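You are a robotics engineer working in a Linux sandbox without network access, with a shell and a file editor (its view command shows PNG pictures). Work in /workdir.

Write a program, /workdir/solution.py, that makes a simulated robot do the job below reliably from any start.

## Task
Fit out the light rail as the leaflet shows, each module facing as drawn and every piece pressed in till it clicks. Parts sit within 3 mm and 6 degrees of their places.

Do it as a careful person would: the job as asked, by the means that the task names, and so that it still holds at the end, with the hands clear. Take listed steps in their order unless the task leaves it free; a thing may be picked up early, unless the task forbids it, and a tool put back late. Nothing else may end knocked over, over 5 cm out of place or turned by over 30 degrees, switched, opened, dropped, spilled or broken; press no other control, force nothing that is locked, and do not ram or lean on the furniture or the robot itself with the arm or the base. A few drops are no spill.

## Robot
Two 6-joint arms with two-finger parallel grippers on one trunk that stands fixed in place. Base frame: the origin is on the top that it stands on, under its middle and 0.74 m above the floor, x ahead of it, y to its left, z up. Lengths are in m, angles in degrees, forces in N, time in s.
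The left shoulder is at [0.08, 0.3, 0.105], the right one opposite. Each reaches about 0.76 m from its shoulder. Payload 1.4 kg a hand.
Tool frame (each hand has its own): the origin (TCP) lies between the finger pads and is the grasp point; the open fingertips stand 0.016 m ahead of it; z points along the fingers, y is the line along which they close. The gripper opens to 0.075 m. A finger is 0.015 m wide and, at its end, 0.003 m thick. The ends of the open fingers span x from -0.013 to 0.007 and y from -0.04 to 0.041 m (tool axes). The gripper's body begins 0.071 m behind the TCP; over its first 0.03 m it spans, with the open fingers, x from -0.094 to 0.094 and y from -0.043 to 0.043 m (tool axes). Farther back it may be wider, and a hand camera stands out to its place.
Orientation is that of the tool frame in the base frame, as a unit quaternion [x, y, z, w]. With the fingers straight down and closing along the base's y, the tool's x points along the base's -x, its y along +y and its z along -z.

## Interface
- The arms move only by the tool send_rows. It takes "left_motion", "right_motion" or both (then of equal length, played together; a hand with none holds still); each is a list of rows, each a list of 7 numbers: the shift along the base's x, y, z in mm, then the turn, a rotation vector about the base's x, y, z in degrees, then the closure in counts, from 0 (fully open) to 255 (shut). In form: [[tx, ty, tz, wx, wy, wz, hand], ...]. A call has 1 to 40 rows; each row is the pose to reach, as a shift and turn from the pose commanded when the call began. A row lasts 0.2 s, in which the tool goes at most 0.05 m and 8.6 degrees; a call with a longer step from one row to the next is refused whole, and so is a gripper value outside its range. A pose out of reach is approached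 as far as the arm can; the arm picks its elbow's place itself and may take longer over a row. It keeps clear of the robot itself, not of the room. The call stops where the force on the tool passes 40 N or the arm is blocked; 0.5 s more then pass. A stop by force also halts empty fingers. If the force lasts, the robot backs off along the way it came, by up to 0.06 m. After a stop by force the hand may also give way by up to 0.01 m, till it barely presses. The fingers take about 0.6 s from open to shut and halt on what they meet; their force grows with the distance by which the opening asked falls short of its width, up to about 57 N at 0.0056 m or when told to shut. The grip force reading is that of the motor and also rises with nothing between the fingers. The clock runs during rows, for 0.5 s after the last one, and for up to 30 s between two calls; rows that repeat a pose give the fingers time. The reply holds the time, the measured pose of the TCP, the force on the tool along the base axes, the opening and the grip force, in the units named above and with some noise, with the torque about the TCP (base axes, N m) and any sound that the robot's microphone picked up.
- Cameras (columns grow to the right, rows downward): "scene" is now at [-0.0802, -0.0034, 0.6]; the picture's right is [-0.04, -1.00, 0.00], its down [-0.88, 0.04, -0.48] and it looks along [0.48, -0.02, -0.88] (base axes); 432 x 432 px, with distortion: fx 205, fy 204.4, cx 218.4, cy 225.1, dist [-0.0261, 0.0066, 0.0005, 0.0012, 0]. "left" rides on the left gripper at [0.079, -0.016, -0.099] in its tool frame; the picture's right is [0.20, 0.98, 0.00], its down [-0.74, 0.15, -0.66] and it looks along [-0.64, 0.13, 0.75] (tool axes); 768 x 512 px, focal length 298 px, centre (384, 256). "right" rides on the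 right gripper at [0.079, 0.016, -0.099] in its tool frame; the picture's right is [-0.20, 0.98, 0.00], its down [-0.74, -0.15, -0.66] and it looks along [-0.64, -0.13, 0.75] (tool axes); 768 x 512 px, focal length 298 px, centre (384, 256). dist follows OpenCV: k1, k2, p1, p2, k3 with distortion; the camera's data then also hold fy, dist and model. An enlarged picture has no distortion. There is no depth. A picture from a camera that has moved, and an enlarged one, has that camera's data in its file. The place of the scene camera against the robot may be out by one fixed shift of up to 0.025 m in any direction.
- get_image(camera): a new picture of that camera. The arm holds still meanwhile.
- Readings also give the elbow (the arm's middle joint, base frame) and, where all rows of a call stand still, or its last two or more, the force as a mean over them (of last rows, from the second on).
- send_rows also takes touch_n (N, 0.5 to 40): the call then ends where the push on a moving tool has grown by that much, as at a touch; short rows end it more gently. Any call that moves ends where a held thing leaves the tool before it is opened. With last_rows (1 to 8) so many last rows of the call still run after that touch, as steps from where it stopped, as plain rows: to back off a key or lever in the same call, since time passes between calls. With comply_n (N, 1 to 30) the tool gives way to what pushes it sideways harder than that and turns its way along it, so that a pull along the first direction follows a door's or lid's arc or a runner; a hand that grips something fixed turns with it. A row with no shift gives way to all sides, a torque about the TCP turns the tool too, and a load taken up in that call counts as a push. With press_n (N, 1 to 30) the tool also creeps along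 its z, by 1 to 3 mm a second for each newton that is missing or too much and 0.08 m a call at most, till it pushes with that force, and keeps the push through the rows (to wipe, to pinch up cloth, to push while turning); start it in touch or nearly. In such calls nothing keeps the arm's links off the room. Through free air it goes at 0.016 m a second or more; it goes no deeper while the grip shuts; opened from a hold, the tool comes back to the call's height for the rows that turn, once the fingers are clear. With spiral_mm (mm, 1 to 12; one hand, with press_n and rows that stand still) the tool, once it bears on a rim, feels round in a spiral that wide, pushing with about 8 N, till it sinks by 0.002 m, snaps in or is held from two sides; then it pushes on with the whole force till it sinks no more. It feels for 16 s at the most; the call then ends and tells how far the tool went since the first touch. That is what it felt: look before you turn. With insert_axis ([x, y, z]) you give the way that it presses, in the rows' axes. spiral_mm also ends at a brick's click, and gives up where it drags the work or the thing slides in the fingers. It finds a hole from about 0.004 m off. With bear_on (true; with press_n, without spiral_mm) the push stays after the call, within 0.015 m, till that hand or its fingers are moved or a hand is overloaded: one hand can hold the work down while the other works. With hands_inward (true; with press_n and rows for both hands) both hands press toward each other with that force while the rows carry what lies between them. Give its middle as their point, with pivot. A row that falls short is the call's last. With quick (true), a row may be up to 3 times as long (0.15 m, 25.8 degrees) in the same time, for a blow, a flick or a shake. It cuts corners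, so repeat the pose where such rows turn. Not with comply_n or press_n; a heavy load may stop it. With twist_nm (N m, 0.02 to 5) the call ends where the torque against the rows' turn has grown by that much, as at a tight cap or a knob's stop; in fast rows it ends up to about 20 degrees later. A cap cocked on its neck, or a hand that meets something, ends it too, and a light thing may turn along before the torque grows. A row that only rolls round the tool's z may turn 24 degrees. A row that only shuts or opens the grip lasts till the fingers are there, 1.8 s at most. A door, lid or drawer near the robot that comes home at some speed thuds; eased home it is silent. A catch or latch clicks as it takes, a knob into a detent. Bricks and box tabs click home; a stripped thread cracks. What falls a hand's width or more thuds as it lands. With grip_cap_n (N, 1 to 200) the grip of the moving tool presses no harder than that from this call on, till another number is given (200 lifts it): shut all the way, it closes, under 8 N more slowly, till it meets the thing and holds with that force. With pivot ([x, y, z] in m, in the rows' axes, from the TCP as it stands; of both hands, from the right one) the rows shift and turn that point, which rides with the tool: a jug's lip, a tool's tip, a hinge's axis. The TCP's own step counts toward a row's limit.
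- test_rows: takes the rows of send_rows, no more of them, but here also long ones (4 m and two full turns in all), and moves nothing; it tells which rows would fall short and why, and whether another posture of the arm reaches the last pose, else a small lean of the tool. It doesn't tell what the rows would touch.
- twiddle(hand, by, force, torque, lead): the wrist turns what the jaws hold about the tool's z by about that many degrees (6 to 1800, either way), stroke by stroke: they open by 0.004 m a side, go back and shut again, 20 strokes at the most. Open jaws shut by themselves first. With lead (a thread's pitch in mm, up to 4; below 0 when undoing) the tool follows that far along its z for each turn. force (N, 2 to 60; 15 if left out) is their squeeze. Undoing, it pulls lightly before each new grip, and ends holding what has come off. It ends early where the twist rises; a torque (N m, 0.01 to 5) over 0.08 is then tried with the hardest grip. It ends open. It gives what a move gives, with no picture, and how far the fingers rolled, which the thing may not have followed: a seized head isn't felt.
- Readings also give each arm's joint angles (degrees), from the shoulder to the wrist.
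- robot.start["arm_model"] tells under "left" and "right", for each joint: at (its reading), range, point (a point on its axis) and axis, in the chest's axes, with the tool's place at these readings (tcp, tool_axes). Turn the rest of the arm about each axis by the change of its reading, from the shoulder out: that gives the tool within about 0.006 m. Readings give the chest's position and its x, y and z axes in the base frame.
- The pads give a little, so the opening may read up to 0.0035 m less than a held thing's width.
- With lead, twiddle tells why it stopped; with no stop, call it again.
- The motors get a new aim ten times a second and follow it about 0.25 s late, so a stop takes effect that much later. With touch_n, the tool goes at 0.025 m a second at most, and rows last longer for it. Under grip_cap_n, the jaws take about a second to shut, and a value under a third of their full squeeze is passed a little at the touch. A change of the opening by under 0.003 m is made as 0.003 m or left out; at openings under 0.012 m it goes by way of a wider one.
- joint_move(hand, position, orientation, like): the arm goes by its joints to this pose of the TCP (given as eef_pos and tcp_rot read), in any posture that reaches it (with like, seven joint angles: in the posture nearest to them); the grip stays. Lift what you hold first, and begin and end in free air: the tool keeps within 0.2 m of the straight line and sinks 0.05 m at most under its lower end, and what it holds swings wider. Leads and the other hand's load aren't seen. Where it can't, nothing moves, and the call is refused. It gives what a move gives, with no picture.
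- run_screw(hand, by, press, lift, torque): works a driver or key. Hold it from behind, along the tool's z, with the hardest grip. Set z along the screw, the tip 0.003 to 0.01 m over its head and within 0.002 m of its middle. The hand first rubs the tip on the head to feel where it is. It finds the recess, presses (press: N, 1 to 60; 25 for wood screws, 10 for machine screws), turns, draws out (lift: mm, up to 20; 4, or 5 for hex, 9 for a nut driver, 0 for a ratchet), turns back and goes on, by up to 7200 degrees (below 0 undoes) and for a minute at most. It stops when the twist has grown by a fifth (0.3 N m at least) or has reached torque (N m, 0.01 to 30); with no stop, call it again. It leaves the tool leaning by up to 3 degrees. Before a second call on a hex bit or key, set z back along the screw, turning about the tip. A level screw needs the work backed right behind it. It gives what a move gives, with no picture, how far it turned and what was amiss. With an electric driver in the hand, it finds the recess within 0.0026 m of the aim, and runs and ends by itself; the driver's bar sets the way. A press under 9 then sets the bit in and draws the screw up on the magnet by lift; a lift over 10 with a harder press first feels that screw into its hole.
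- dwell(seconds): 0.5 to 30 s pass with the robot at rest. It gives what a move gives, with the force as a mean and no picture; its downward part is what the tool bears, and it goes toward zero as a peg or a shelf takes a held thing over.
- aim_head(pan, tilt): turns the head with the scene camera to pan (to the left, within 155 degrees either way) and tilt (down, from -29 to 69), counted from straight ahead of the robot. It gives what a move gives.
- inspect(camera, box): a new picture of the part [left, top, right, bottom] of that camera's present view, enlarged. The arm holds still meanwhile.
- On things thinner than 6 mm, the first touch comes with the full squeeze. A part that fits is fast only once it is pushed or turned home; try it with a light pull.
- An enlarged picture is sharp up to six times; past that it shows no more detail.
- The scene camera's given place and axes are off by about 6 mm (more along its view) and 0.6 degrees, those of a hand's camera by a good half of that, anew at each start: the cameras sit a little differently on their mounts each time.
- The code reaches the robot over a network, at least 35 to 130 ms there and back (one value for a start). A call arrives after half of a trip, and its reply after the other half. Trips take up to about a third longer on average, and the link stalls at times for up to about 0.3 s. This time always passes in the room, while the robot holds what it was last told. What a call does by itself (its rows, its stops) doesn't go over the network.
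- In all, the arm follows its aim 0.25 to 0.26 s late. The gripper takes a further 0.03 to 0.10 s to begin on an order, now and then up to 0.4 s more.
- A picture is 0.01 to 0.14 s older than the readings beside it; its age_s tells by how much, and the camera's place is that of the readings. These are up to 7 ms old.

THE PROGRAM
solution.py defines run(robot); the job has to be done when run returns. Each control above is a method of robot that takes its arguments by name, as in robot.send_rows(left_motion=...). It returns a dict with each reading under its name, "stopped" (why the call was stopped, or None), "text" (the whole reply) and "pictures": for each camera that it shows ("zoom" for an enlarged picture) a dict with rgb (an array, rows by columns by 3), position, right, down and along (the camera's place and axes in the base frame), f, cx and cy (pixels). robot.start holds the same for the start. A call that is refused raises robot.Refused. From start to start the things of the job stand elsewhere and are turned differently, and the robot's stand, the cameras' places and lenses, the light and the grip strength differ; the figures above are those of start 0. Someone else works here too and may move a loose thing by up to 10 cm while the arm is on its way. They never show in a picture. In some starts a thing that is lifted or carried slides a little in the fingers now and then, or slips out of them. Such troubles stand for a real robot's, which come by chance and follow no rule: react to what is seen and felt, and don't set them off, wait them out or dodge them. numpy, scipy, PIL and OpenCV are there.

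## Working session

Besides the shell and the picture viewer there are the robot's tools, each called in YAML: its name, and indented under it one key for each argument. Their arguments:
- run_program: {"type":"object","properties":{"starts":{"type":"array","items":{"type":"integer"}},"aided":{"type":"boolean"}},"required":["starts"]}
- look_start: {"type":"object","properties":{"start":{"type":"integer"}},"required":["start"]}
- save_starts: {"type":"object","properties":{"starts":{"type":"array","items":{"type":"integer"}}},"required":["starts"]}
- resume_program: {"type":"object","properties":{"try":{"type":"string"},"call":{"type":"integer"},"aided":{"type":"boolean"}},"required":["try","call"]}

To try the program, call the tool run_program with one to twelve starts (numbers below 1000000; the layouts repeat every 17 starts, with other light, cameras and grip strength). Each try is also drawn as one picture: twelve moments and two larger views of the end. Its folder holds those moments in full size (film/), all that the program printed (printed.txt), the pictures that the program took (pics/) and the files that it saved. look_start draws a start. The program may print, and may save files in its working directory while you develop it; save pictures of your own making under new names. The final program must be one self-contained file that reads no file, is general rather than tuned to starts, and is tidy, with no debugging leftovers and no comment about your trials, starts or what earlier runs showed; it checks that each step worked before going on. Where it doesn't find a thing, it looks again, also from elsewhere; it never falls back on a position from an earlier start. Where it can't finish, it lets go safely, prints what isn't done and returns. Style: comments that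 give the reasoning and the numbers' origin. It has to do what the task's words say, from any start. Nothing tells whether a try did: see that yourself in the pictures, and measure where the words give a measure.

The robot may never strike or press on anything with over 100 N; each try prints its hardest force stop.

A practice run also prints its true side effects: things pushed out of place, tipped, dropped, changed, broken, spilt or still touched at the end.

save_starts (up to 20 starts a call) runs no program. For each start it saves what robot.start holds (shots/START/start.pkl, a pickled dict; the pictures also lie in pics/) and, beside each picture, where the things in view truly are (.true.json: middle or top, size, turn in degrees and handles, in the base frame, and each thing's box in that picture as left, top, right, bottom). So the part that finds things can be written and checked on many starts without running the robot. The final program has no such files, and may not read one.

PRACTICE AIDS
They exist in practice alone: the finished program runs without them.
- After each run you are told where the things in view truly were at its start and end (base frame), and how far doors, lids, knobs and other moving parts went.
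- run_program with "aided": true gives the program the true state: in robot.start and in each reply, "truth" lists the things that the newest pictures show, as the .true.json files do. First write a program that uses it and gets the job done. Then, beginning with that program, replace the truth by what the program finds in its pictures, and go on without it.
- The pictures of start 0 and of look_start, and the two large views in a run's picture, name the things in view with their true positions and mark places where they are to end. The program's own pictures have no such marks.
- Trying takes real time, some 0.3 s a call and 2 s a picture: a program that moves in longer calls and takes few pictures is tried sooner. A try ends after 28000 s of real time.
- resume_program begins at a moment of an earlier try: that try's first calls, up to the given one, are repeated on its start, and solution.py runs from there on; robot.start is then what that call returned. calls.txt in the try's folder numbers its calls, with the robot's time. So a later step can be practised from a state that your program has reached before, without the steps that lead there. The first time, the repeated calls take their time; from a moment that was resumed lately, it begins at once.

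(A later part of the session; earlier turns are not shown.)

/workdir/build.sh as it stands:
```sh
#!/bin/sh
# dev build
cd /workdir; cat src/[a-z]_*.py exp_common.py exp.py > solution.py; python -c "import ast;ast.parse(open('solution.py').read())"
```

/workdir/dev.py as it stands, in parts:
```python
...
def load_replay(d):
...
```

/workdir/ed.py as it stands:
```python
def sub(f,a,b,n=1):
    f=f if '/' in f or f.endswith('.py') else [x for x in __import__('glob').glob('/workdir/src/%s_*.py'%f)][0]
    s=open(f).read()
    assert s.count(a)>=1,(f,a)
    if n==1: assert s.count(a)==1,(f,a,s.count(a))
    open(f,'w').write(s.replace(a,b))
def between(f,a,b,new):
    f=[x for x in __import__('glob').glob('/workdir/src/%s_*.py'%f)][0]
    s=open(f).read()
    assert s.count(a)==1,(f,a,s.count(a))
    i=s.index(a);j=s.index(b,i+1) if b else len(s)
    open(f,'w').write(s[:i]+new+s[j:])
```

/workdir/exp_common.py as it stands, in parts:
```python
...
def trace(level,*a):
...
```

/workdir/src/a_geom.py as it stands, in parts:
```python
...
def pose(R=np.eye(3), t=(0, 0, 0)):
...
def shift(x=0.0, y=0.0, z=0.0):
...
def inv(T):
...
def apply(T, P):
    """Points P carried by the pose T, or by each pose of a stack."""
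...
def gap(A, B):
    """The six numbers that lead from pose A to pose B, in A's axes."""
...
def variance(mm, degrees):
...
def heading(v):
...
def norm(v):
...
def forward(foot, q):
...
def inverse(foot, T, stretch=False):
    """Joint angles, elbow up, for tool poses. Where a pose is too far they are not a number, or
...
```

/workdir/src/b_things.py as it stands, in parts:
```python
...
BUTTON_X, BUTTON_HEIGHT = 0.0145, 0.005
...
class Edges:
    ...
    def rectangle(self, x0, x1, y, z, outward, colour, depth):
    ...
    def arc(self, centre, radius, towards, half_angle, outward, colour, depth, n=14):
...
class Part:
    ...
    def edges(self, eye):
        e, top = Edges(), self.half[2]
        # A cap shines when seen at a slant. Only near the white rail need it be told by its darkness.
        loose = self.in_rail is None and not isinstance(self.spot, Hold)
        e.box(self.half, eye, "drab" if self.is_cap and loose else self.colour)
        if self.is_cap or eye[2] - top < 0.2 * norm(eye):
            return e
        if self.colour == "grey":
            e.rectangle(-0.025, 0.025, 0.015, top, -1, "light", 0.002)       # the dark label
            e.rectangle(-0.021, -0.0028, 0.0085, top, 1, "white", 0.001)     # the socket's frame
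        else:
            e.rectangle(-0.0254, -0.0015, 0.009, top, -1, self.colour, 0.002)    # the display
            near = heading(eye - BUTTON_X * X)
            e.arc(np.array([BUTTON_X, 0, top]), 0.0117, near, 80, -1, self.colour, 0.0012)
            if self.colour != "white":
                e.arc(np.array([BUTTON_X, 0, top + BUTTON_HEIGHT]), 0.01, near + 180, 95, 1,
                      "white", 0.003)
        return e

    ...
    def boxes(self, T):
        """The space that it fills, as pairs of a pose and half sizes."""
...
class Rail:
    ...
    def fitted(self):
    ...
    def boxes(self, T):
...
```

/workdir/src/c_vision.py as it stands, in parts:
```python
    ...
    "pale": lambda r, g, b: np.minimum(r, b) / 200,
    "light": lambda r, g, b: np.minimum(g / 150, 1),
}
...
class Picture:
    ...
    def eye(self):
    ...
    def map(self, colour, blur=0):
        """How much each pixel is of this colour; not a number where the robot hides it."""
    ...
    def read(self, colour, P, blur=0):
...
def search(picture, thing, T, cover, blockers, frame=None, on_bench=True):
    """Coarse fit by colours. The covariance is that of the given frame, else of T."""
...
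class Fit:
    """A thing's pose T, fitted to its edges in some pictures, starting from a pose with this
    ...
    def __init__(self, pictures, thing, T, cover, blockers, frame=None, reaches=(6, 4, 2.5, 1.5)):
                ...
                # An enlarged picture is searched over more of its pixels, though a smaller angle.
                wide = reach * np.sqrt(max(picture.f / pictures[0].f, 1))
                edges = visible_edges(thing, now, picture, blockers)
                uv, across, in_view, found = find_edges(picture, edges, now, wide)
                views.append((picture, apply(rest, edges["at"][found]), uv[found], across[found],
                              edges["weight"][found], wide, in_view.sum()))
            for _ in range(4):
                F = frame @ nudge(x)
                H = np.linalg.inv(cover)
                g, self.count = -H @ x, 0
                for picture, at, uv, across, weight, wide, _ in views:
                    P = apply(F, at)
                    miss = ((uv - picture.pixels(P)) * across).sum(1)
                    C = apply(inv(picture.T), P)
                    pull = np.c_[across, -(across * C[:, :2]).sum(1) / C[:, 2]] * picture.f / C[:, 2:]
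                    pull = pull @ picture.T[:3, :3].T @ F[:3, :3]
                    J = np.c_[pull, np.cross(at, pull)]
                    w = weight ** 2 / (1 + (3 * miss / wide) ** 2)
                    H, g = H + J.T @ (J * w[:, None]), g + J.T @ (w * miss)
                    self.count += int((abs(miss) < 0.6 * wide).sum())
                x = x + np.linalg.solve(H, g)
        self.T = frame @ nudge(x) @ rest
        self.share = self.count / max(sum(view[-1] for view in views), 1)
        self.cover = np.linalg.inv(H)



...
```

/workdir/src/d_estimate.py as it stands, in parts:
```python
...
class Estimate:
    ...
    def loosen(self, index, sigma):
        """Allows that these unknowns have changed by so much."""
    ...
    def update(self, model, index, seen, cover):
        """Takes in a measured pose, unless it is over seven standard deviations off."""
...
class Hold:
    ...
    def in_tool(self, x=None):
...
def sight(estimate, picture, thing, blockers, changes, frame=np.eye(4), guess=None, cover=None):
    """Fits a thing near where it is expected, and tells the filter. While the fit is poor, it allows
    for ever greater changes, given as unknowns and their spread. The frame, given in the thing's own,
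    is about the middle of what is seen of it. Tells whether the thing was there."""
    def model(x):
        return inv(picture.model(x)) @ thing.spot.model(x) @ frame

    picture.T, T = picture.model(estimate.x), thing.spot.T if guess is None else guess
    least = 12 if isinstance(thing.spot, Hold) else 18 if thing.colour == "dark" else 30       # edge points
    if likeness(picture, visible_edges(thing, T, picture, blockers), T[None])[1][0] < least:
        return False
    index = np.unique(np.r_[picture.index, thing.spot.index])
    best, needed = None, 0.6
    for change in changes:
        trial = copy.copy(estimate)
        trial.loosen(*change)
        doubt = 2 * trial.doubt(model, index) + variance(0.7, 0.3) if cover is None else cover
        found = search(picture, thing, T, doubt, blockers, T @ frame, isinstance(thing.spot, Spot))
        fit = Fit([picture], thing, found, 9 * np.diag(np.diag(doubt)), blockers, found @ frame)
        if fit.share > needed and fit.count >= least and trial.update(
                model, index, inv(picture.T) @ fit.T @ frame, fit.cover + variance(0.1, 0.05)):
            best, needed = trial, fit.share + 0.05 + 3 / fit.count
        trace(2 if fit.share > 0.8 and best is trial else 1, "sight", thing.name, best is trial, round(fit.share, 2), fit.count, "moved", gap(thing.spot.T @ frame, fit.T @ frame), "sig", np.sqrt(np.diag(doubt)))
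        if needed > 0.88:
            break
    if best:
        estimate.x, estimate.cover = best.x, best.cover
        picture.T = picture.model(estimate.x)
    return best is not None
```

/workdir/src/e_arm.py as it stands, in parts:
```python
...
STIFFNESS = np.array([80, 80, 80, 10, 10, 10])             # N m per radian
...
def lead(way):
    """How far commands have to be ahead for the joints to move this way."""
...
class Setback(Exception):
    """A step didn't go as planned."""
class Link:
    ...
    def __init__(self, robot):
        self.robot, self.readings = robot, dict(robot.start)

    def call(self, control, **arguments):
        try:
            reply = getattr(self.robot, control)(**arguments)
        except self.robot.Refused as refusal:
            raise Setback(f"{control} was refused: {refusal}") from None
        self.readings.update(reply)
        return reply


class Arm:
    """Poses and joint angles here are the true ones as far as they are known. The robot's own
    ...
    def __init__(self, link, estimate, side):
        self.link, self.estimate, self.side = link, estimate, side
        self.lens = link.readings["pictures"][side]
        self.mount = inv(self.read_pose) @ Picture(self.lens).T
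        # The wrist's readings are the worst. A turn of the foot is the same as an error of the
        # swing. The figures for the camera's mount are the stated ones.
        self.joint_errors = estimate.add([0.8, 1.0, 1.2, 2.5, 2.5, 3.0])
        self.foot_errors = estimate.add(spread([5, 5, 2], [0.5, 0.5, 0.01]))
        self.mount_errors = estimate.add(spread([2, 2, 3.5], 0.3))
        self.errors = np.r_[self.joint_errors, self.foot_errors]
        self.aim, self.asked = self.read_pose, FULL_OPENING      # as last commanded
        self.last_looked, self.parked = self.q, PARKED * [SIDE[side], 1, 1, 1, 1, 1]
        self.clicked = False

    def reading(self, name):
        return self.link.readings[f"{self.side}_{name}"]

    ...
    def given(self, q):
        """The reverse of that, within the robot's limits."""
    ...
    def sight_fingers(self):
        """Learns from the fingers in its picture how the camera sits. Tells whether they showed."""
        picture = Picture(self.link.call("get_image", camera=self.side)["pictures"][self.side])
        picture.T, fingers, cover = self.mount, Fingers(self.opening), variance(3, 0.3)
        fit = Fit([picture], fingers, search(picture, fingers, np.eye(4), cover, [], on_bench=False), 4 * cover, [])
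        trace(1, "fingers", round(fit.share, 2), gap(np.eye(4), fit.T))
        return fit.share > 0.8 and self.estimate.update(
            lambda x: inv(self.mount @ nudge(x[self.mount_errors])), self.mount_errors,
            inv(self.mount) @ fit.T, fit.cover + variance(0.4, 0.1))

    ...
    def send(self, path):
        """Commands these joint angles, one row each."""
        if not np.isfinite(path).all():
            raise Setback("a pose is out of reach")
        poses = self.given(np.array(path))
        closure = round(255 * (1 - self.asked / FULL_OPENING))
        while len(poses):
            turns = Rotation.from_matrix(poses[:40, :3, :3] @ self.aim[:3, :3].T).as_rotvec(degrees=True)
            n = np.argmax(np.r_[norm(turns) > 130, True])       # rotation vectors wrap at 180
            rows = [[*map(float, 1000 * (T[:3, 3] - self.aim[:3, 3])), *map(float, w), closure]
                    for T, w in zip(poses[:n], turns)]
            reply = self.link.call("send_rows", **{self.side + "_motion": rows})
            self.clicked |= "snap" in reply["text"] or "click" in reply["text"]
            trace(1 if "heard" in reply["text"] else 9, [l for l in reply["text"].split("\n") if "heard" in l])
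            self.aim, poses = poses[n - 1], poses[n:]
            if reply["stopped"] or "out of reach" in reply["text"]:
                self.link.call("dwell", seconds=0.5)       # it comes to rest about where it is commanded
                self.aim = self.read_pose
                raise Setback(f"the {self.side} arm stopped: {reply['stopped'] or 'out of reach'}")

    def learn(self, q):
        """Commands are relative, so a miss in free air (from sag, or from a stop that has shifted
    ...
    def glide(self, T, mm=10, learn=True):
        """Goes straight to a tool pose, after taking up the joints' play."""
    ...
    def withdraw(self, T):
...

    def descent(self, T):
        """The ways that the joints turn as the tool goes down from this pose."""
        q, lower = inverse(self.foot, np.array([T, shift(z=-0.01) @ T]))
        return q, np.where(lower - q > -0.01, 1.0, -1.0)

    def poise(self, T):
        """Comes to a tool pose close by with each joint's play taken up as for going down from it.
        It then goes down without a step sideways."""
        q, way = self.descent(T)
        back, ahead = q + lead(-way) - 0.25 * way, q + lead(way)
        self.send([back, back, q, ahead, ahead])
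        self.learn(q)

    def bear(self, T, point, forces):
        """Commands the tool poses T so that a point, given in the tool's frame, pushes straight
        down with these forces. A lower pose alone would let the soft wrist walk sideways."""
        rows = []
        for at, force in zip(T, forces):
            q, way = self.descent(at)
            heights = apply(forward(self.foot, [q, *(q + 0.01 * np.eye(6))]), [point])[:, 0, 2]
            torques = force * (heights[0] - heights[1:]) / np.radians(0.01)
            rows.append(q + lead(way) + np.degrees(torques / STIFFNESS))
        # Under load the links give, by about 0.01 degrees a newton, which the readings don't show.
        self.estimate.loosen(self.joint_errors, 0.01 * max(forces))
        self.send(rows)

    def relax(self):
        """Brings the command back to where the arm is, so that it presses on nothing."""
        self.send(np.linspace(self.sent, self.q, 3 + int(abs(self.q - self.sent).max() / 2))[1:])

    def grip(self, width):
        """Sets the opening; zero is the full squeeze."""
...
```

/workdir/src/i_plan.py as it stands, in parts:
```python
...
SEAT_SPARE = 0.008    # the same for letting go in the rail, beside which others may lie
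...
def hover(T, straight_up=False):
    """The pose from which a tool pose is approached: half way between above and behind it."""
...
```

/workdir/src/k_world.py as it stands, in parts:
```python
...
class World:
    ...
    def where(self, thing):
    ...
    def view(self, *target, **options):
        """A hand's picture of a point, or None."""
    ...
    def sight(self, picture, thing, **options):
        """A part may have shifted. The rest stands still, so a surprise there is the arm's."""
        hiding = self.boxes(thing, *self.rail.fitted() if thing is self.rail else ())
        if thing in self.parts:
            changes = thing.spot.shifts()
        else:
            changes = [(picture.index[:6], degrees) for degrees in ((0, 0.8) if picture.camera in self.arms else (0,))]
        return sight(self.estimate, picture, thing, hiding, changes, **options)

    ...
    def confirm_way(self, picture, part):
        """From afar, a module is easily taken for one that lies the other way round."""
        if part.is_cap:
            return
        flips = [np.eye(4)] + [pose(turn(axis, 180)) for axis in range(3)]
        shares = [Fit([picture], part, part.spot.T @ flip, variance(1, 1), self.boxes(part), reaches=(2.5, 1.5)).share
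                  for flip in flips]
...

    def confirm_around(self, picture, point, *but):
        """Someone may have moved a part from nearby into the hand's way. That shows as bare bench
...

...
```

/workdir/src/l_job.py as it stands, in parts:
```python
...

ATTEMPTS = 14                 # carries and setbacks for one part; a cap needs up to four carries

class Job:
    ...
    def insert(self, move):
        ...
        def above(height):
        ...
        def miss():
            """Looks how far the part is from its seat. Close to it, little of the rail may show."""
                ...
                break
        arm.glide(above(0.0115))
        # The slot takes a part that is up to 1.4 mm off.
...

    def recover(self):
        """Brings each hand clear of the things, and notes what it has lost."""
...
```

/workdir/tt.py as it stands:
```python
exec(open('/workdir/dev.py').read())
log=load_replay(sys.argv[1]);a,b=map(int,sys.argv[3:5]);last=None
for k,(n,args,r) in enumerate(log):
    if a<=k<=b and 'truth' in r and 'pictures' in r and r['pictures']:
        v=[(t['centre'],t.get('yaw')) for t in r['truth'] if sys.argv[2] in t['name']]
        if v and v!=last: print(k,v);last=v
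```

View /workdir/v/m1.png

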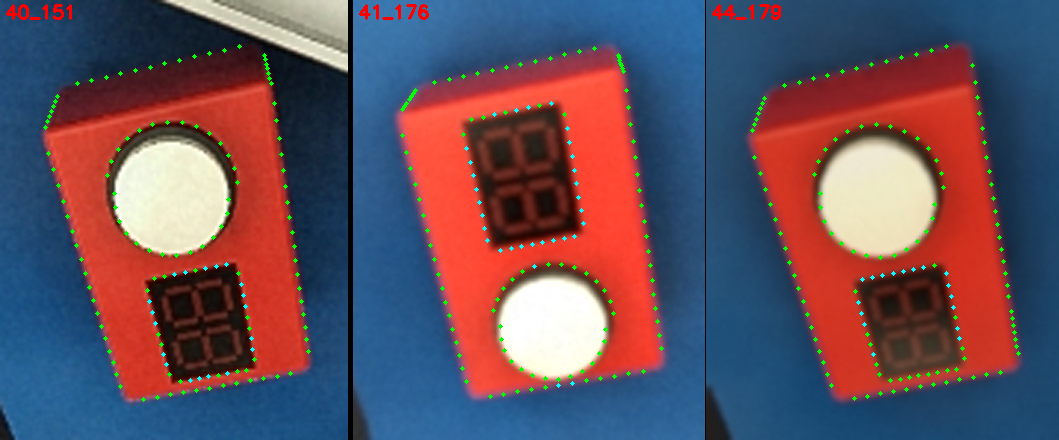

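```bash
cd /workdir && python - <<'E'
from ed import *
sub('c','"light": lambda r, g, b: np.minimum(g / 150, 1),','"light": lambda r, g, b: np.minimum(np.maximum(r, g) / 150, 1),')
sub('b','''            e.rectangle(-0.0254, -0.0015, 0.009, top, -1, self.colour, 0.002)    # the display
            near = heading(eye - BUTTON_X * X)
            e.arc(np.array([BUTTON_X, 0, top]), 0.0117, near, 80, -1, self.colour, 0.0012)''','''            face = "light" if self.colour == "red" else self.colour          # the digits are red too
            e.rectangle(-0.0254, -0.0015, 0.009, top, -1, face, 0.002)       # the display
            near = heading(eye - BUTTON_X * X)
            e.arc(np.array([BUTTON_X, 0, top]), 0.0117, near, 80, -1, face, 0.0012)''')
between('k','        shares = [Fit([picture], part, part.spot.T @ flip','    def confirm_around','''        fits = [Fit([picture], part, part.spot.T @ flip, variance(1, 1), self.boxes(part), reaches=(2.5, 1.5))
                for flip in flips]
        evidence = [fit.count - fit.misses for fit in fits]
        trace(2, "ways", evidence)
        if max(evidence) > evidence[0] + 15:
            part.spot.first = part.spot.first @ flips[np.argmax(evidence)]
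            raise Setback(f"the {part.name} lies the other way round")

''')
sub('c','''        self.share = self.count / max(sum(view[-1] for view in views), 1)
''','''        self.misses = sum(view[-1] for view in views) - self.count
        self.share = self.count / max(self.count + self.misses, 1)
''')
sub('c','''                H = np.linalg.inv(cover)
''','''                # The first pose holds the fit back only till the edges have been picked out.
                H = np.linalg.inv(cover) / (9 if reach == reaches[-1] else 1)
''')
sub('e','fit = Fit([picture], fingers, search(picture, fingers, np.eye(4), cover, [], on_bench=False), 4 * cover, [])','fit = Fit([picture], fingers, search(picture, fingers, np.eye(4), cover, [], on_bench=False), cover, [])')
sub('d','''        found = search(picture, thing, T, doubt, blockers, T @ frame, isinstance(thing.spot, Spot))
        fit = Fit([picture], thing, found, 9 * np.diag(np.diag(doubt)), blockers, found @ frame)''','''        # Edges alone find a thing that is within a few pixels; colours have to bring it that near.
        near = change is changes[0] and np.diag(doubt)[:3].max() < 0.0016 ** 2
        found = T if near else search(picture, thing, T, doubt, blockers, T @ frame, isinstance(thing.spot, Spot))
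        fit = Fit([picture], thing, found, np.diag(np.diag(doubt)), blockers, found @ frame)''')
sub('k','''        hiding = self.boxes(thing, *self.rail.fitted() if thing is self.rail else ())
''','''        hiding = self.boxes(thing, *self.rail.fitted() if thing is self.rail else ())
        # An edge that lies close beside a held part's outline would be taken for that.
        hiding += [(part.spot.T, part.half + 0.002) for part in map(self.held, self.arms) if part not in (None, thing)]
''')
# clicks, subdivision
sub('e','''        self.robot, self.readings = robot, dict(robot.start)
''','''        self.robot, self.readings, self.clicked = robot, dict(robot.start), False
''')
sub('e','''        self.readings.update(reply)
''','''        self.readings.update(reply)
        self.clicked |= "snap" in reply["text"] or "click" in reply["text"]
        trace(1 if "heard" in reply["text"] else 9, [l for l in reply["text"].split("\\n") if "heard" in l])
''')
sub('e','''            self.clicked |= "snap" in reply["text"] or "click" in reply["text"]
            trace(1 if "heard" in reply["text"] else 9, [l for l in reply["text"].split("\\n") if "heard" in l])
            self.aim''','''            self.aim''')
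sub('e','''        self.clicked = False

    def reading''','''
    def reading''')
sub('e','''        """Commands these joint angles, one row each."""''','''        """Commands these joint angles, one row each, or more where a row couldn't go so far."""''')
sub('e','''        poses = self.given(np.array(path))
''','''        path = np.vstack([self.sent, path])
        moves = gap(self.given(path[:-1]), self.given(path[1:]))
        counts = 1 + np.maximum(norm(moves[:, :3]) / 0.045, np.degrees(norm(moves[:, 3:])) / 7.5).astype(int)
        poses = self.given(np.vstack([np.linspace(a, b, n + 1)[1:] for a, b, n in zip(path, path[1:], counts)]))
''')
between('e','    def descent(self, T):','    def relax(self):','''    def descent(self, T):
        """The ways that the joints turn as the tool goes down from this pose."""
        q, lower = inverse(self.foot, np.array([T, shift(z=-0.01) @ T]), True)
        return np.where(lower - q > -0.01, 1.0, -1.0)

    def poise(self, T):
        """Comes to a tool pose close by with each joint's play taken up as for going down from it."""
        q, way = inverse(self.foot, T, True), self.descent(T)
        back, ahead = q + lead(-way) - 0.25 * way, q + lead(way)
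        self.send([back, back, q, ahead, ahead])
        self.learn(q)

    def sink(self, T):
        """Goes on from there, down to a tool pose. Only the three pitch joints turn for that. The
        others' commands go back to the middle of their play, or they would creep on sideways."""
        pitching = np.array([0, 1, 1, 1, 0, 0])
        start = self.sent - lead(self.descent(self.tool)) * (1 - pitching)
        self.send(np.linspace(start, start + (inverse(self.foot, T, True) - self.q) * pitching, 8))

    def push(self, point, force):
        """Pushes straight down with a point, given in the tool's frame, by so much more than now.
        Each joint is given its own share; under a lower pose the soft wrist would walk sideways."""
        heights = apply(forward(self.foot, [self.q, *(self.q + 0.01 * np.eye(6))]), [point])[:, 0, 2]
        torques = force * (heights[0] - heights[1:]) / np.radians(0.01)
        # Under load the links give, by about 0.01 degrees a newton, which the readings don't show.
        self.estimate.loosen(self.joint_errors, 0.02 * force)
        self.send(self.sent + np.outer([0.25, 0.5, 0.75, 1], np.degrees(torques / STIFFNESS)))

''')
between('l','        arm.glide(above(0.0115))','    def recover(self):','''        arm.glide(above(0.013))
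        # The slot takes a part that is up to 1.4 mm off.
        for tolerance in np.linspace(0.0007, 0.0013, 7):
            arm.poise(above(0.0115))
            off = miss()
            if max(abs(off[0]) + part.half[1] * abs(off[5]), abs(off[1]) + part.half[0] * abs(off[5])) < tolerance:
                break
        middle, world.link.clicked = part.spot.in_tool()[:3, 3], False
        arm.sink(above(0.0035))
        arm.push(middle, 4)
        off = miss()
        if not world.link.clicked and (off[2] > 0.0078 or abs(off[0]) > 0.002):       # the walls are 9 mm high
            raise Setback("it didn't enter its slot")
        # The force grows slowly, to 36 N, so that the part snaps in with no more than it needs.
        with contextlib.suppress(Setback):
            for _ in range(8):
                if not world.link.clicked:
                    arm.push(middle, 4)
                    trace(1, "press", world.link.clicked, arm.reading("ft_force"), gap(world.rail.spot.T @ seat, part.spot.T))
        arm.relax()
        if not world.link.clicked and miss()[2] > 0.0015:
            raise Setback("it didn't snap in")
        arm.grip(move.width + SEAT_SPARE)
        part.spot, part.in_rail = None, seat
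        arm.withdraw(hover(arm.tool, True))

''')
sub('l','ATTEMPTS = 14 ','ATTEMPTS = 30 ')
E
grep -n "clicked" src/*.py
```

```text
src/e_arm.py:24:        self.robot, self.readings, self.clicked = robot, dict(robot.start), False
src/e_arm.py:32:        self.clicked |= "snap" in reply["text"] or "click" in reply["text"]
src/l_job.py:163:        middle, world.link.clicked = part.spot.in_tool()[:3, 3], False
src/l_job.py:167:        if not world.link.clicked and (off[2] > 0.0078 or abs(off[0]) > 0.002):       # the walls are 9 mm high
src/l_job.py:172:                if not world.link.clicked:
src/l_job.py:174:                    trace(1, "press", world.link.clicked, arm.reading("ft_force"), gap(world.rail.spot.T @ seat, part.spot.T))
src/l_job.py:176:        if not world.link.clicked and miss()[2] > 0.0015:
```

```bash
cd /workdir && export OMP_NUM_THREADS=1 && ./build.sh && L=1 python rp.py runs/028_start40 148 x 159 | tail -8 | cut -c1-150
```

```text
PLAN red module right True 0.6 tilt 0 0 elbow [ 99. 110.]Traceback (most recent call last):
  File "/workdir/rp.py", line 26, in <module>
    go_on(w)
    ~~~~~^^^
  File "<string>", line 43, in go_on
  File "/workdir/src/l_job.py", line 14, in fit
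    self.advance(part)
    ~~~~~~~~~~~~^^^^^^
  File "/workdir/src/l_job.py", line 35, in advance
    self.attempt(self.take, move, move.part.spot.T)
    ~~~~~~~~~~~~^^^^^^^^^^^^^^^^^^^^^^^^^^^^^^^^^^^
  File "/workdir/src/l_job.py", line 45, in attempt
    step(move)
    ~~~~^^^^^^
  File "/workdir/src/l_job.py", line 73, in take
    arm.grip(move.opening)
    ~~~~~~~~^^^^^^^^^^^^^^
  File "/workdir/src/e_arm.py", line 230, in grip
    self.send([self.sent] * 2)
    ~~~~~~~~~^^^^^^^^^^^^^^^^^
  File "/workdir/src/e_arm.py", line 153, in send
    reply = self.link.call("send_rows", **{self.side + "_motion": rows})
  File "/workdir/src/e_arm.py", line 32, in call
    self.clicked |= "snap" in reply["text"] or "click" in reply["text"]
    ^^^^^^^^^^^^
AttributeError: 'Link' object has no attribute 'clicked'
```

run_program:
  starts: [46,47,48,49,50,51]
  aided: true

```text
start 46: the program ran to its end; ended at 620 s after 415 calls; force stops 0; side effects: none; picture: runs/029_start46/film.png
truly, at the start (base frame, m): feed module middle [0.221, -0.057, 0.013], turned -138.0 degrees; green light module middle [0.17, -0.197, 0.016], turned -19.0 degrees; red light module middle [0.264, 0.224, 0.016], turned -38.0 degrees; white light module middle [-0.059, 0.134, 0.016], turned 137.0 degrees; yellow light module middle [0.681, 0.337, 0.016], turned -141.0 degrees; purple light module middle [0.51, 0.389, 0.016], turned -35.0 degrees; end cap middle [0.471, 0.166, 0.011], turned 56.0 degrees; end cap middle [0.358, 0.04, 0.011], turned 105.0 degrees; light rail leaflet middle [0.557, -0.009, 0.133], turned -138.0 degrees
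truly, at the end (base frame, m): feed module middle [0.417, 0.297, 0.021], turned -135.0 degrees; green light module middle [0.373, 0.253, 0.024], turned -135.0 degrees; red light module middle [0.329, 0.209, 0.024], turned -135.0 degrees; white light module middle [0.286, 0.165, 0.024], turned -135.0 degrees; yellow light module middle [0.242, 0.121, 0.024], turned -135.0 degrees; purple light module middle [0.198, 0.077, 0.024], turned -135.0 degrees; end cap middle [0.448, 0.328, 0.023], turned 45.0 degrees; end cap middle [0.167, 0.047, 0.023], turned -135.0 degrees
DONE {"the second end cap isn't where it was": 1} real 408

start 47: the program ran to its end; ended at 772 s after 516 calls; force stops 0; side effects: none; picture: runs/029_start47/film.png
truly, at the start (base frame, m): feed module middle [0.106, 0.027, 0.013], turned 47.0 degrees; green light module middle [0.199, 0.0, 0.016], turned -119.0 degrees; red light module middle [0.548, 0.502, 0.016], turned 82.0 degrees; white light module middle [0.486, 0.209, 0.016], turned 97.0 degrees; yellow light module middle [0.327, 0.283, 0.016], turned -141.0 degrees; purple light module middle [0.636, 0.391, 0.016], turned -35.0 degrees; end cap middle [0.724, 0.439, 0.011], turned 176.0 degrees; end cap middle [0.39, 0.106, 0.011], turned 166.0 degrees; light rail leaflet middle [0.568, 0.011, 0.133], turned -128.0 degrees
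truly, at the end (base frame, m): feed module middle [0.488, 0.367, 0.021], turned -135.0 degrees; green light module middle [0.444, 0.324, 0.024], turned -135.0 degrees; red light module middle [0.4, 0.28, 0.024], turned -135.0 degrees; white light module middle [0.356, 0.236, 0.024], turned -135.0 degrees; yellow light module middle [0.312, 0.192, 0.024], turned -135.0 degrees; purple light module middle [0.269, 0.148, 0.024], turned -135.0 degrees; end cap middle [0.238, 0.118, 0.023], turned -135.0 degrees; end cap middle [0.519, 0.398, 0.023], turned 45.0 degrees
DONE {"the white module isn't where it was": 1} real 523

start 48: the program ran to its end; ended at 612 s after 391 calls; force stops 1, the hardest at 40 N; side effects: none; picture: runs/029_start48/film.png
truly, at the start (base frame, m): feed module middle [0.334, -0.127, 0.013], turned -106.0 degrees; green light module middle [0.107, 0.153, 0.016], turned 21.0 degrees; red light module middle [0.015, 0.655, 0.016], turned 158.0 degrees; white light module middle [0.354, 0.336, 0.016], turned 51.0 degrees; yellow light module middle [0.176, 0.465, 0.016], turned 17.0 degrees; purple light module middle [0.33, 0.528, 0.016], turned 150.0 degrees; end cap middle [0.341, 0.186, 0.011], turned -108.0 degrees; end cap middle [0.294, 0.05, 0.011], turned -156.0 degrees; light rail leaflet middle [0.552, 0.383, 0.133], turned -104.0 degrees
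truly, at the end (base frame, m): feed module middle [0.235, 0.455, 0.021], turned -90.0 degrees; green light module middle [0.235, 0.393, 0.024], turned -90.0 degrees; red light module middle [0.235, 0.331, 0.024], turned -90.0 degrees; white light module middle [0.235, 0.269, 0.024], turned -90.0 degrees; yellow light module middle [0.235, 0.207, 0.024], turned -90.0 degrees; purple light module middle [0.235, 0.145, 0.024], turned -90.0 degrees; end cap middle [0.235, 0.499, 0.023], turned -90.0 degrees; end cap middle [0.235, 0.101, 0.023], turned 90.0 degrees; light rail leaflet middle [0.552, 0.383, 0.133], turned -104.0 degrees
DONE {'the left arm stopped: stopped in row 4 (left ': 1} real 394

start 49: the program ran to its end; ended at 625 s after 432 calls; force stops 0; side effects: none; picture: runs/029_start49/film.png
truly, at the start (base frame, m): feed module middle [0.225, -0.057, 0.013], turned -38.0 degrees; green light module middle [0.287, -0.203, 0.016], turned -2.0 degrees; red light module middle [0.269, 0.318, 0.016], turned -4.0 degrees; white light module middle [0.075, 0.097, 0.016], turned 74.0 degrees; yellow light module middle [0.577, 0.56, 0.016], turned -57.0 degrees; purple light module middle [0.324, 0.113, 0.016], turned 72.0 degrees; end cap middle [0.539, 0.401, 0.011], turned -67.0 degrees; end cap middle [0.516, 0.266, 0.011], turned -67.0 degrees; light rail leaflet middle [0.561, -0.025, 0.133], turned -145.0 degrees
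truly, at the end (base frame, m): feed module middle [0.417, 0.297, 0.021], turned -135.0 degrees; green light module middle [0.373, 0.253, 0.024], turned -135.0 degrees; red light module middle [0.329, 0.209, 0.024], turned -135.0 degrees; white light module middle [0.286, 0.166, 0.024], turned -135.0 degrees; yellow light module middle [0.242, 0.122, 0.024], turned -135.0 degrees; purple light module middle [0.198, 0.077, 0.024], turned -135.0 degrees; end cap middle [0.167, 0.046, 0.023], turned 45.0 degrees; end cap middle [0.448, 0.328, 0.023], turned -135.0 degrees
DONE {} real 422

start 50: the program ran to its end; ended at 630 s after 414 calls; force stops 0; side effects: none; picture: runs/029_start50/film.png
truly, at the start (base frame, m): feed module middle [0.025, -0.123, 0.013], turned -70.0 degrees; green light module middle [0.308, 0.078, 0.016], turned 37.0 degrees; red light module middle [0.262, 0.282, 0.016], turned 54.0 degrees; white light module middle [0.477, 0.207, 0.016], turned -145.0 degrees; yellow light module middle [0.379, 0.371, 0.016], turned -148.0 degrees; purple light module middle [0.543, 0.289, 0.016], turned 89.0 degrees; end cap middle [0.48, 0.396, 0.011], turned 88.0 degrees; end cap middle [0.177, -0.017, 0.011], turned -55.0 degrees; light rail leaflet middle [0.529, -0.051, 0.133], turned -120.0 degrees
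truly, at the end (base frame, m): feed module middle [0.417, 0.297, 0.021], turned -135.0 degrees; green light module middle [0.373, 0.253, 0.024], turned -135.0 degrees; red light module middle [0.329, 0.209, 0.024], turned -135.0 degrees; white light module middle [0.286, 0.166, 0.024], turned -135.0 degrees; yellow light module middle [0.242, 0.122, 0.024], turned -135.0 degrees; purple light module middle [0.198, 0.078, 0.024], turned -135.0 degrees; end cap middle [0.448, 0.328, 0.023], turned -135.0 degrees; end cap middle [0.167, 0.046, 0.023], turned 45.0 degrees
DONE {"the yellow module isn't where it was": 1, "its ribs can't be seen": 1} real 409

start 51: the program ran to its end; ended at 765 s after 503 calls; force stops 2, the hardest at 40 N; side effects: none; picture: runs/029_start51/film.png
truly, at the start (base frame, m): feed module middle [0.735, 0.383, 0.013], turned 100.0 degrees; green light module middle [0.541, 0.495, 0.016], turned -39.0 degrees; red light module middle [0.315, -0.045, 0.016], turned 165.0 degrees; white light module middle [0.284, 0.225, 0.016], turned 48.0 degrees; yellow light module middle [0.115, 0.045, 0.016], turned 155.0 degrees; purple light module middle [0.163, -0.184, 0.016], turned -179.0 degrees; end cap middle [0.24, 0.146, 0.011], turned 100.0 degrees; end cap middle [0.163, 0.184, 0.011], turned 19.0 degrees; light rail leaflet middle [0.266, 0.544, 0.133], turned 36.0 degrees
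truly, at the end (base frame, m): feed module middle [0.29, 0.127, 0.021], turned 45.0 degrees; green light module middle [0.333, 0.171, 0.024], turned 45.0 degrees; red light module middle [0.377, 0.215, 0.024], turned 45.0 degrees; white light module middle [0.422, 0.259, 0.024], turned 45.0 degrees; yellow light module middle [0.466, 0.303, 0.024], turned 45.0 degrees; purple light module middle [0.509, 0.347, 0.024], turned 45.0 degrees; end cap middle [0.54, 0.377, 0.023], turned -135.0 degrees; end cap middle [0.259, 0.096, 0.023], turned 45.0 degrees; light rail leaflet middle [0.266, 0.544, 0.133], turned 36.0 degrees
DONE {'the left arm stopped: stopped in row 5 (left ': 1, "the fingers don't get round it": 1, "the red module isn't where it was": 1, 'the left arm stopped: stopped in row 4 (left ': 1} real 504
```

```bash
cd /workdir && cp -r src bak/src_2130 && for s in 48 51; do echo "--- $s"; grep -v "^sight" runs/029_start$s/log.txt | grep -B11 -A3 "arm stopped" | cut -c1-190; done; echo; grep -v "^sight" runs/029_start51/log.txt | grep -B9 -A2 "get round" | cut -c1-150; grep -B6 -A4 "ribs can" runs/029_start50/log.txt | cut -c1-150
```

```text
--- 48
--- 51
fingers 1.0 [0.97 2.11 1.60 | -0.23 0.16 -0.15]
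calibrate left leaflet [ 50.  -8.  68.  80.   0. 105.] False [np.float64(0.3), np.float64(-1.2), np.float64(-0.7), np.float64(0.2), np.float64(0.2), np.float64(-2.6)]
fingers 0.98 [-2.16 0.42 2.22 | 0.49 0.01 -0.14]
arrow {0: np.float32(0.76755565)}
== survey call 65 clock 107 real 85
PLAN feed module left False 5.1 tilt 50 42 elbow [ 35. 139.]
take [-4.32 -3.15 -9.12]
take [-0.77 -2.01 -2.65]
take [1.25 1.21 7.75]
  @call 80
feed module: the left arm stopped: stopped in row 5 (left hand): the force on the tool passed its limit at 40 N (the readings are from after the stop); the commanded pose is now the measured
PLAN feed module left False 8.4 tilt 50 42 elbow [ 41. 144.]
take [ 5.13  0.58 29.21]
take [ 6.29 -1.13 23.66]

feed module: the left arm stopped: stopped in row 5 (left hand): the force on the tool passed its limit at 40 N (the readings are from after the stop)
PLAN feed module left False 8.4 tilt 50 42 elbow [ 41. 144.]
take [ 5.13  0.58 29.21]
take [ 6.29 -1.13 23.66]
take [ 6.05  0.69 25.31]
take [ 5.43  1.4  22.65]
take [ 4.03  0.9  17.8 ]
take [ 3.04  1.14 10.48]
  @call 98
feed module: the fingers don't get round it
PLAN feed module left False 8.8 tilt 50 42 elbow [ 38. 144.]
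take [3.69 0.55 9.77]
press False [1.8, -0.5, 10.5] [0.86 0.53 3.87 | 0.10 0.08 -0.01]
press False [0.0, 0.2, 15.6] [0.58 -0.04 2.47 | 0.10 0.08 -0.01]
['heard: snap']
press True [-0.1, 1.1, 15.9] [0.83 -0.03 -1.86 | -0.28 -0.25 0.03]
== first end cap True call 345 clock 497 real 334
  @call 352
second end cap: its ribs can't be seen
ribs 0.28 0.15 0.9 0.4 0.19
ribs 9.25 1.02 -0.9 0.4 0.19
PLAN second end cap left False 4.4 tilt 40 -42 elbow [141. 146.]
take [-0.38  0.52 -0.06]
```

```bash
cd /workdir && export OMP_NUM_THREADS=1 && cat > stats.py <<'E'
import sys,re,glob,numpy as np,collections
np.set_printoptions(precision=2,suppress=True)
pre=[];post=[];npoise=[];npress=[];ntake=[];F=[]
for d in sys.argv[1:]:
    L=[l for l in open(d+'/log.txt') if not l.startswith(('sight','hold','  unseen'))];run=[];p=0;t=0
    for l in L:
        if l.startswith('miss'): run.append([float(x) for x in re.findall(r'-?\d+\.\d+',l)])
        elif l.startswith('press'): p+=1;f=float(re.findall(r'-?\d+\.\d+',l)[2])
        elif l.startswith('take'): t+=1
        elif l.startswith('grip'): ntake.append(t);t=0
        elif l.startswith(('==','HELD')):
            if len(run)>2 and run[-1][2]<9: pre.append(run[-2]);post.append(run[-1]);npoise.append(sum(8<r[2]<20 for r in run));npress.append(p);F.append(f if p else 0)
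            run=[];p=0
pre,post=np.array(pre),np.array(post)
print(len(pre),'pre sd',pre.std(0),'post mean',post.mean(0),'sd',post.std(0),'drift sd',(post-pre).std(0)[:2],'max',abs(post).max(0))
print('poise',np.bincount(npoise),'press',np.bincount(npress),'take',np.bincount(ntake),'F',np.percentile(F,[10,50,90,100]))
E
python stats.py runs/029_start*; ls runs/029*/fail*
```

```text
48 pre sd [0.46 0.45 0.87 0.2  0.15 0.16] post mean [ 0.    0.01  5.85 -0.    0.02 -0.  ] sd [0.65 0.13 0.47 0.17 0.21 0.16] drift sd [0.43 0.48] max [1.7  0.41 6.69 0.5  0.58 0.44]
poise [ 0 15 13 10  6  3  0  1] press [ 0  0  4 28 12  4] take [ 0 51 17  9  1  1  0  0  0  0  0  0  1] F [13.4  15.35 19.7  22.2 ]
runs/029_start46/fail_65_second.jpg
runs/029_start47/fail_130_white.jpg
runs/029_start50/fail_79_yellow.jpg
runs/029_start51/fail_184_red.jpg
```

```bash
cd /workdir && export OMP_NUM_THREADS=1 && python tq.py runs/029_start51 left 66 112 | cut -c1-190; python tt.py runs/029_start51 feed 60 112;  python - <<'E'
exec(open('/workdir/dev.py').read())
log=load_replay('runs/029_start51')
for k in (72,74,76,78,80,81,82,83,84): print(k,log[k][0],log[k][2].get('left_eef_pos'),log[k][2].get('left_ft_force'))
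print(log[80][2]['text'][:500])
log=load_replay('runs/029_start48')
for k,(n,a,r) in enumerate(log):
    if r.get('stopped'): print(k,r['text'][:300]);print([ (log[j][0],log[j][2].get('left_ft_force')) for j in range(k-3,k+4)])
E
```

```text
66 2 cmd [-6.7 68.7 79.7] cmd-read [-0.05  0.18 -0.04 -0.14 -0.12 -0.46] dxyz [ 1.   0.8 -0.4] F [-0.6, 0.8, 0.5]  [-6.8 68.6 79.9] False
69 21 cmd [58.7 43.6 28.6] cmd-read [-0.2   0.86 -0.41 -0.97  0.3   0.54] dxyz [ 4.1 -1.3 -4. ] F [-4.4, -1.5, -0.4]  [57.8 44.1 29.5] False
71 5 cmd [68.2 28.6 34.4] cmd-read [-0.22 -0.05  2.73 -1.27  0.52  0.15] dxyz [ -2.9  -1.5 -15.2] F [0.7, -0.6, 1.2]  [68.  26.5 35.4] False
73 6 cmd [76.8 18.  38. ] cmd-read [-0.02  0.84 -0.62  0.5   0.09 -0.67] dxyz [-1.5  0.4 -6.6] F [-0.6, 0.7, 0.3]  [75.9 18.9 37.4] False
75 5 cmd [75.7 17.1 37.5] cmd-read [ 0.29  1.13 -3.29  1.54  0.11  0.39] dxyz [1.3 3.7 6. ] F [-1.4, -0.9, -0.3]  [74.3 21.  35.7] False
77 5 cmd [nan nan nan] cmd-read [0.31  nan  nan  nan 0.02 0.43] dxyz [-0.4  3.3 -1.5] F [0.7, -0.2, 0.4]  [75.4 17.1 37.8] False
79 5 cmd [77.4 15.4 39.5] cmd-read [0. 0. 0. 0. 0. 0.] dxyz [0. 0. 0.] F [-0.5, 0.8, -1.5] stopped in row 5 (le [76.7 16.8 38.7] False
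80 dwell cmd-read [-0.03 -0.03  0.2  -0.07  0.03  0.02]
81 2 cmd [77.4 15.4 39.5] cmd-read [-0.03  1.63 -3.19  1.81  0.03  0.01] dxyz [-0.3 -0.3 -1.2] F [-0.2, 0.7, -0.8]  [76.7 16.7 38.7] False
82 6 cmd [71.4 16.1 44.9] cmd-read [ 0.13   nan   nan   nan -0.07 -0.11] dxyz [-10.6   0.1 -41.1] F [-2.6, 0.0, 1.6]  [68.7 15.5 42.3] False
83 6 cmd [53.9 49.3 27.7] cmd-read [0.03 0.55 2.05 0.26 0.   0.26] dxyz [ -7.4  -0.8 -21.4] F [7.4, 0.8, 0.6]  [53.4 47.3 27.5] False
85 7 cmd [60.  44.3 26.5] cmd-read [-0.31  2.72  0.4   0.84  0.38  0.39] dxyz [ -5.6  -3.4 -35.4] F [-4.9, 0.7, -0.9]  [57.2 44.  25.6] False
87 8 cmd [65.4 39.6 27.1] cmd-read [-0.29  3.49 -0.99  1.89  0.34 -0.03] dxyz [ -7.   -3.1 -37.4] F [-3.9, -0.6, -0.7]  [62.  40.4 25.3] False
89 5 cmd [66.4 39.2 27.4] cmd-read [ 0.12  3.42 -0.4   1.85  0.21  0.51] dxyz [ -9.5   0.5 -40.6] F [0.1, 0.8, 1.2]  [63.  39.5 25.6] False
91 5 cmd [66.9 38.3 28.2] cmd-read [ 0.17  3.64 -0.18  1.66  0.36  0.52] dxyz [-10.1   1.5 -44.1] F [-0.2, 0.0, 1.0]  [63.2 38.6 26.4] False
93 5 cmd [67.4 37.8 28.8] cmd-read [ 0.18  3.73 -0.29  1.84  0.12  0.55] dxyz [-10.6   0.8 -44.7] F [-0.5, -0.2, 1.0]  [63.6 38.2 26.9] False
95 5 cmd [67.8 37.5 29.2] cmd-read [ 0.16  3.93 -0.91  2.06  0.22  0.36] dxyz [ -9.9   1.1 -43. ] F [-2.6, 0.0, -0.6]  [63.8 38.5 27. ] False
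97 5 cmd [68.2 37.1 29.6] cmd-read [ 0.13  3.21 -0.1   1.38  0.17  0.4 ] dxyz [ -9.5   0.6 -38.8] F [-3.5, -0.7, 0.2]  [64.9 37.4 28. ] False
99 2 cmd [66.6 37.  29.4] cmd-read [-0.01  2.07 -0.79  1.94 -0.09  0.1 ] dxyz [ -6.7  -1.2 -22.8] F [3.5, 1.1, 0.0]  [64.7 37.7 27.5] False
100 6 cmd [70.8 20.1 44.1] cmd-read [ 0.06  1.36  2.94  0.18 -0.33  0.  ] dxyz [ -8.2  -1.2 -35.6] F [-2.9, 0.1, 0.4]  [68.9 18.4 43.2] False
101 6 cmd [57.  46.4 30.7] cmd-read [-0.04  0.69 -0.93  1.34 -0.26  0.13] dxyz [-1.9 -1.5 -4.4] F [-2.0, 0.8, -2.5]  [56.4 47.2 29.5] False
103 4 cmd [63.1 40.1 30.9] cmd-read [-0.15  2.7   0.78  0.54 -0.6   0.29] dxyz [ -6.6  -4.4 -36.8] F [-3.8, -0.2, -0.4]  [60.3 39.6 30.2] False
105 7 cmd [68.8 35.7 29.9] cmd-read [-0.14  3.66 -1.22  1.65 -0.36 -0.11] dxyz [ -6.8  -3.4 -36.8] F [-1.4, -0.7, 0.8]  [65.2 36.9 28.2] False
107 5 cmd [68.7 37.4 29.6] cmd-read [ 0.04  3.46 -0.42  1.73  0.07  0.44] dxyz [-10.3  -0.8 -40.1] F [0.7, -0.6, 0.8]  [65.2 37.8 27.8] False
109 5 cmd [69.  37.  30.1] cmd-read [ 0.11  3.69 -0.62  1.39  0.01  0.36] dxyz [ -9.1   0.  -40.2] F [0.7, 0.4, 1.5]  [65.2 37.9 28.5] False
111 2 cmd [69.  37.  30.1] cmd-read [ 0.05  3.6  -1.12  1.93  0.17  0.36] dxyz [ -9.1  -0.3 -37.1] F [-3.0, -0.4, 0.0]  [65.2 38.6 27.9] False
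112 6 cmd [57.3 47.3 31.1] cmd-read [-0.14  0.27  2.23  0.5   0.03  0.41] dxyz [ -9.4  -2.8 -19.4] F [4.6, 0.6, -0.1]  [57.1 45.1 30.6] False
61 [([0.735, 0.383, 0.013], 100.0)]
78 [([0.736, 0.382, 0.013], 99.0)]
72 get_image None None
74 get_image None None
76 get_image None None
78 get_image None None
80 dwell [0.7288, 0.3811, 0.0171] [-0.6, -0.9, -1.0]
81 send_rows [0.7289, 0.3811, 0.0174] [-0.2, 0.7, -0.8]
82 send_rows [0.7257, 0.3804, 0.1069] [-2.6, 0.0, 1.6]
83 send_rows [0.7007, 0.3794, 0.093] [7.4, 0.8, 0.6]
84 get_image None None
clock: 133.4
left_eef_pos: [0.7288, 0.3811, 0.0171]
left_tcp_rot: [-0.066, 0.912, 0.017, 0.405]
left_ft_force: [-0.6, -0.9, -1.0]
left_mean force: [-0.18, -0.29, -1.14]
left_wrist_torque: [-0.02, 0.08, 0.03]
left_gripper_width: 0.0751
left_grasp_force: 0.1
left_joint angles: [-7.1, 76.7, 0.0, 16.8, 38.7, 89.5, 1.4]
left_elbow: [0.3349, 0.3339, 0.166]
right_eef_pos: [0.2623, -0.5341, 0.3447]
right_tcp_rot: [0.378, 0.837, -0.171, 0.358]
right_ft_force: [-0.4, -0.7, -1.3]
right_mean force: [-0.14, 
135 clock: 216.5
left_eef_pos: [0.2294, 0.4571, 0.0375]
left_tcp_rot: [-0.69, 0.724, -0.002, -0.03]
left_ft_force: [-0.6, -0.1, 0.8]
left_wrist_torque: [0.02, 0.08, -0.02]
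left_gripper_width: 0.039
left_grasp_force: 54.8
left_joint angles: [-49.4, 5.2, 0.0, 120.1, 58.1, 90.1, 37.9]
left_elbow: [0.089, 0
[('send_rows', [-0.4, -0.2, 10.7]), ('send_rows', [1.2, 0.2, 12.6]), ('send_rows', [0.1, 1.6, 17.2]), ('send_rows', [-0.6, -0.1, 0.8]), ('dwell', [0.7, 0.1, 0.9]), ('send_rows', [-0.1, 0.5, 0.8]), ('send_rows', [0.0, -0.6, 0.1])]
```

```bash
cd /workdir && export OMP_NUM_THREADS=1 && python - <<'E'
exec(open('/workdir/dev.py').read())
log=load_replay('runs/029_start51')
for k in (71,79,81,82,83):
    n,a,r=log[k];print(k,np.array(a['left_motion']).round(1)[:,:6].tolist(),r['left_eef_pos'],r['left_joint angles'],r['clock'],[l for l in r['text'].split('\n') if not l.startswith(('left_','right','chest','head','clock'))])
E
sed -n 1,22p runs/029_start51/log.txt | grep sight | cut -c1-160
```

```text
71 [[-4.0, -1.0, -0.5, -0.0, 1.1, -0.1], [3.3, -4.1, -5.9, 0.2, 0.9, -0.2], [10.5, -7.2, -11.2, 0.5, 0.7, -0.3], [17.8, -10.2, -16.6, 0.8, 0.5, -0.4], [17.8, -10.2, -16.6, 0.8, 0.5, -0.4]] [0.7258, 0.377, 0.0568] [-6.3, 68.0, 0.0, 26.5, 35.4, 92.4, 4.3] 124.5 ["left joints allow a turn about the tool's z of: [120.0, -110.0]"]
79 [[-5.7, -12.1, -24.0, -0.3, 3.1, -1.6], [-5.7, -12.1, -24.0, -0.3, 3.1, -1.6], [-2.9, -4.7, -12.1, -0.2, 1.6, -0.3], [-1.2, -1.0, -3.8, -0.2, 0.5, 0.5], [-1.2, -1.0, -3.8, -0.2, 0.5, 0.5]] [0.7286, 0.3808, 0.0162] [-7.1, 76.7, 0.0, 16.8, 38.7, 89.5, 1.4] 132.4 ["left joints allow a turn about the tool's z of: [120.0, -110.0]", 'stops so far: 1, the hardest at 40 N', 'stopped in row 5 (left hand): the force on the tool passed its limit at 40 N (the readings are from after the stop); the commanded pose is now the measured one']
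81 [[0.0, 0.0, 0.0, -0.0, -0.0, 0.0], [0.0, 0.0, 0.0, -0.0, -0.0, 0.0]] [0.7289, 0.3811, 0.0174] [-7.1, 76.7, 0.0, 16.7, 38.7, 89.5, 1.4] 134.4 ["left joints allow a turn about the tool's z of: [120.0, -110.0]", 'stops so far: 1, the hardest at 40 N']
82 [[0.9, 1.3, 10.3, 0.1, -0.9, -0.0], [-3.9, 0.8, 15.2, -0.0, 0.1, -0.0], [-6.9, 0.4, 26.9, -0.0, 0.1, -0.0], [-10.1, 0.0, 38.3, -0.0, 0.1, -0.0], [-13.5, -0.3, 49.6, -0.0, 0.1, -0.0], [-13.5, -0.3, 49.6, -0.0, 0.1, -0.0]] [0.7257, 0.3804, 0.1069] [-7.1, 68.7, 0.0, 15.5, 42.3, 89.6, 1.4] 136.3 ["left joints allow a turn about the tool's z of: [0.0, 0.0]", 'stops so far: 1, the hardest at 40 N']
83 [[8.8, -0.4, 36.2, 0.6, -5.1, 0.0], [3.8, -0.6, 27.7, 0.4, -3.9, 0.1], [-4.3, -1.2, 18.3, 0.2, -2.8, 0.2], [-15.2, -2.2, 8.1, 0.0, -1.6, 0.2], [-21.8, -2.9, 2.7, -0.1, -1.0, 0.3], [-21.9, -1.9, 5.8, -0.3, -1.4, 0.6]] [0.7007, 0.3794, 0.093] [-7.3, 53.4, 0.0, 47.3, 27.5, 89.6, 1.6] 138.8 ["left joints allow a turn about the tool's z of: [120.0, -110.0]", 'stops so far: 1, the hardest at 40 N']
sight rail True 0.65 327 moved [2.07 -0.68 13.02 | -2.09 0.68 -0.07] sig [4.00 3.00 4.00 | 1.00 0.70 0.70]
sight red module True 0.75 102 moved [2.97 6.10 -0.23 | -1.14 -0.06 -0.44] sig [3.00 3.00 3.00 | 3.00 3.00 3.00]
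sight red module False 0.75 102 moved [2.97 6.10 -0.23 | -1.14 -0.06 -0.44] sig [3.00 3.00 3.00 | 3.00 3.00 3.00]
sight feed module False 0.8 114 moved [-1.86 -1.55 -3.10 | -0.25 -0.91 -0.11] sig [3.00 3.00 3.00 | 3.00 3.00 3.00]
sight rail False 0.8 398 moved [-7.27 3.33 -5.61 | 0.65 2.14 1.06] sig [39.22 39.94 21.16 | 4.52 4.33 4.51]
sight rail True 0.79 394 moved [39.14 23.47 68.76 | 2.72 -6.78 0.87] sig [37.09 43.39 39.70 | 3.98 4.27 4.22]
sight rail False 0.79 394 moved [39.11 23.44 68.80 | 2.71 -6.77 0.87] sig [39.40 46.90 44.52 | 4.16 4.68 4.51]
sight rail True 0.73 268 moved [-11.64 7.64 -15.18 | -0.32 -0.41 0.52] sig [5.17 6.41 6.10 | 0.99 1.05 0.79]
sight rail False 0.74 268 moved [-11.63 7.61 -15.17 | -0.32 -0.41 0.53] sig [10.83 12.00 12.59 | 1.50 2.34 1.63]
sight feed module True 0.67 45 moved [3.54 -0.15 0.77 | 0.20 0.12 -0.14] sig [2.27 1.11 1.60 | 0.50 0.44 0.65]
sight feed module True 0.79 56 moved [-0.42 1.41 -1.00 | 0.21 0.02 1.13] sig [2.88 1.31 2.27 | 0.50 0.44 0.88]
```

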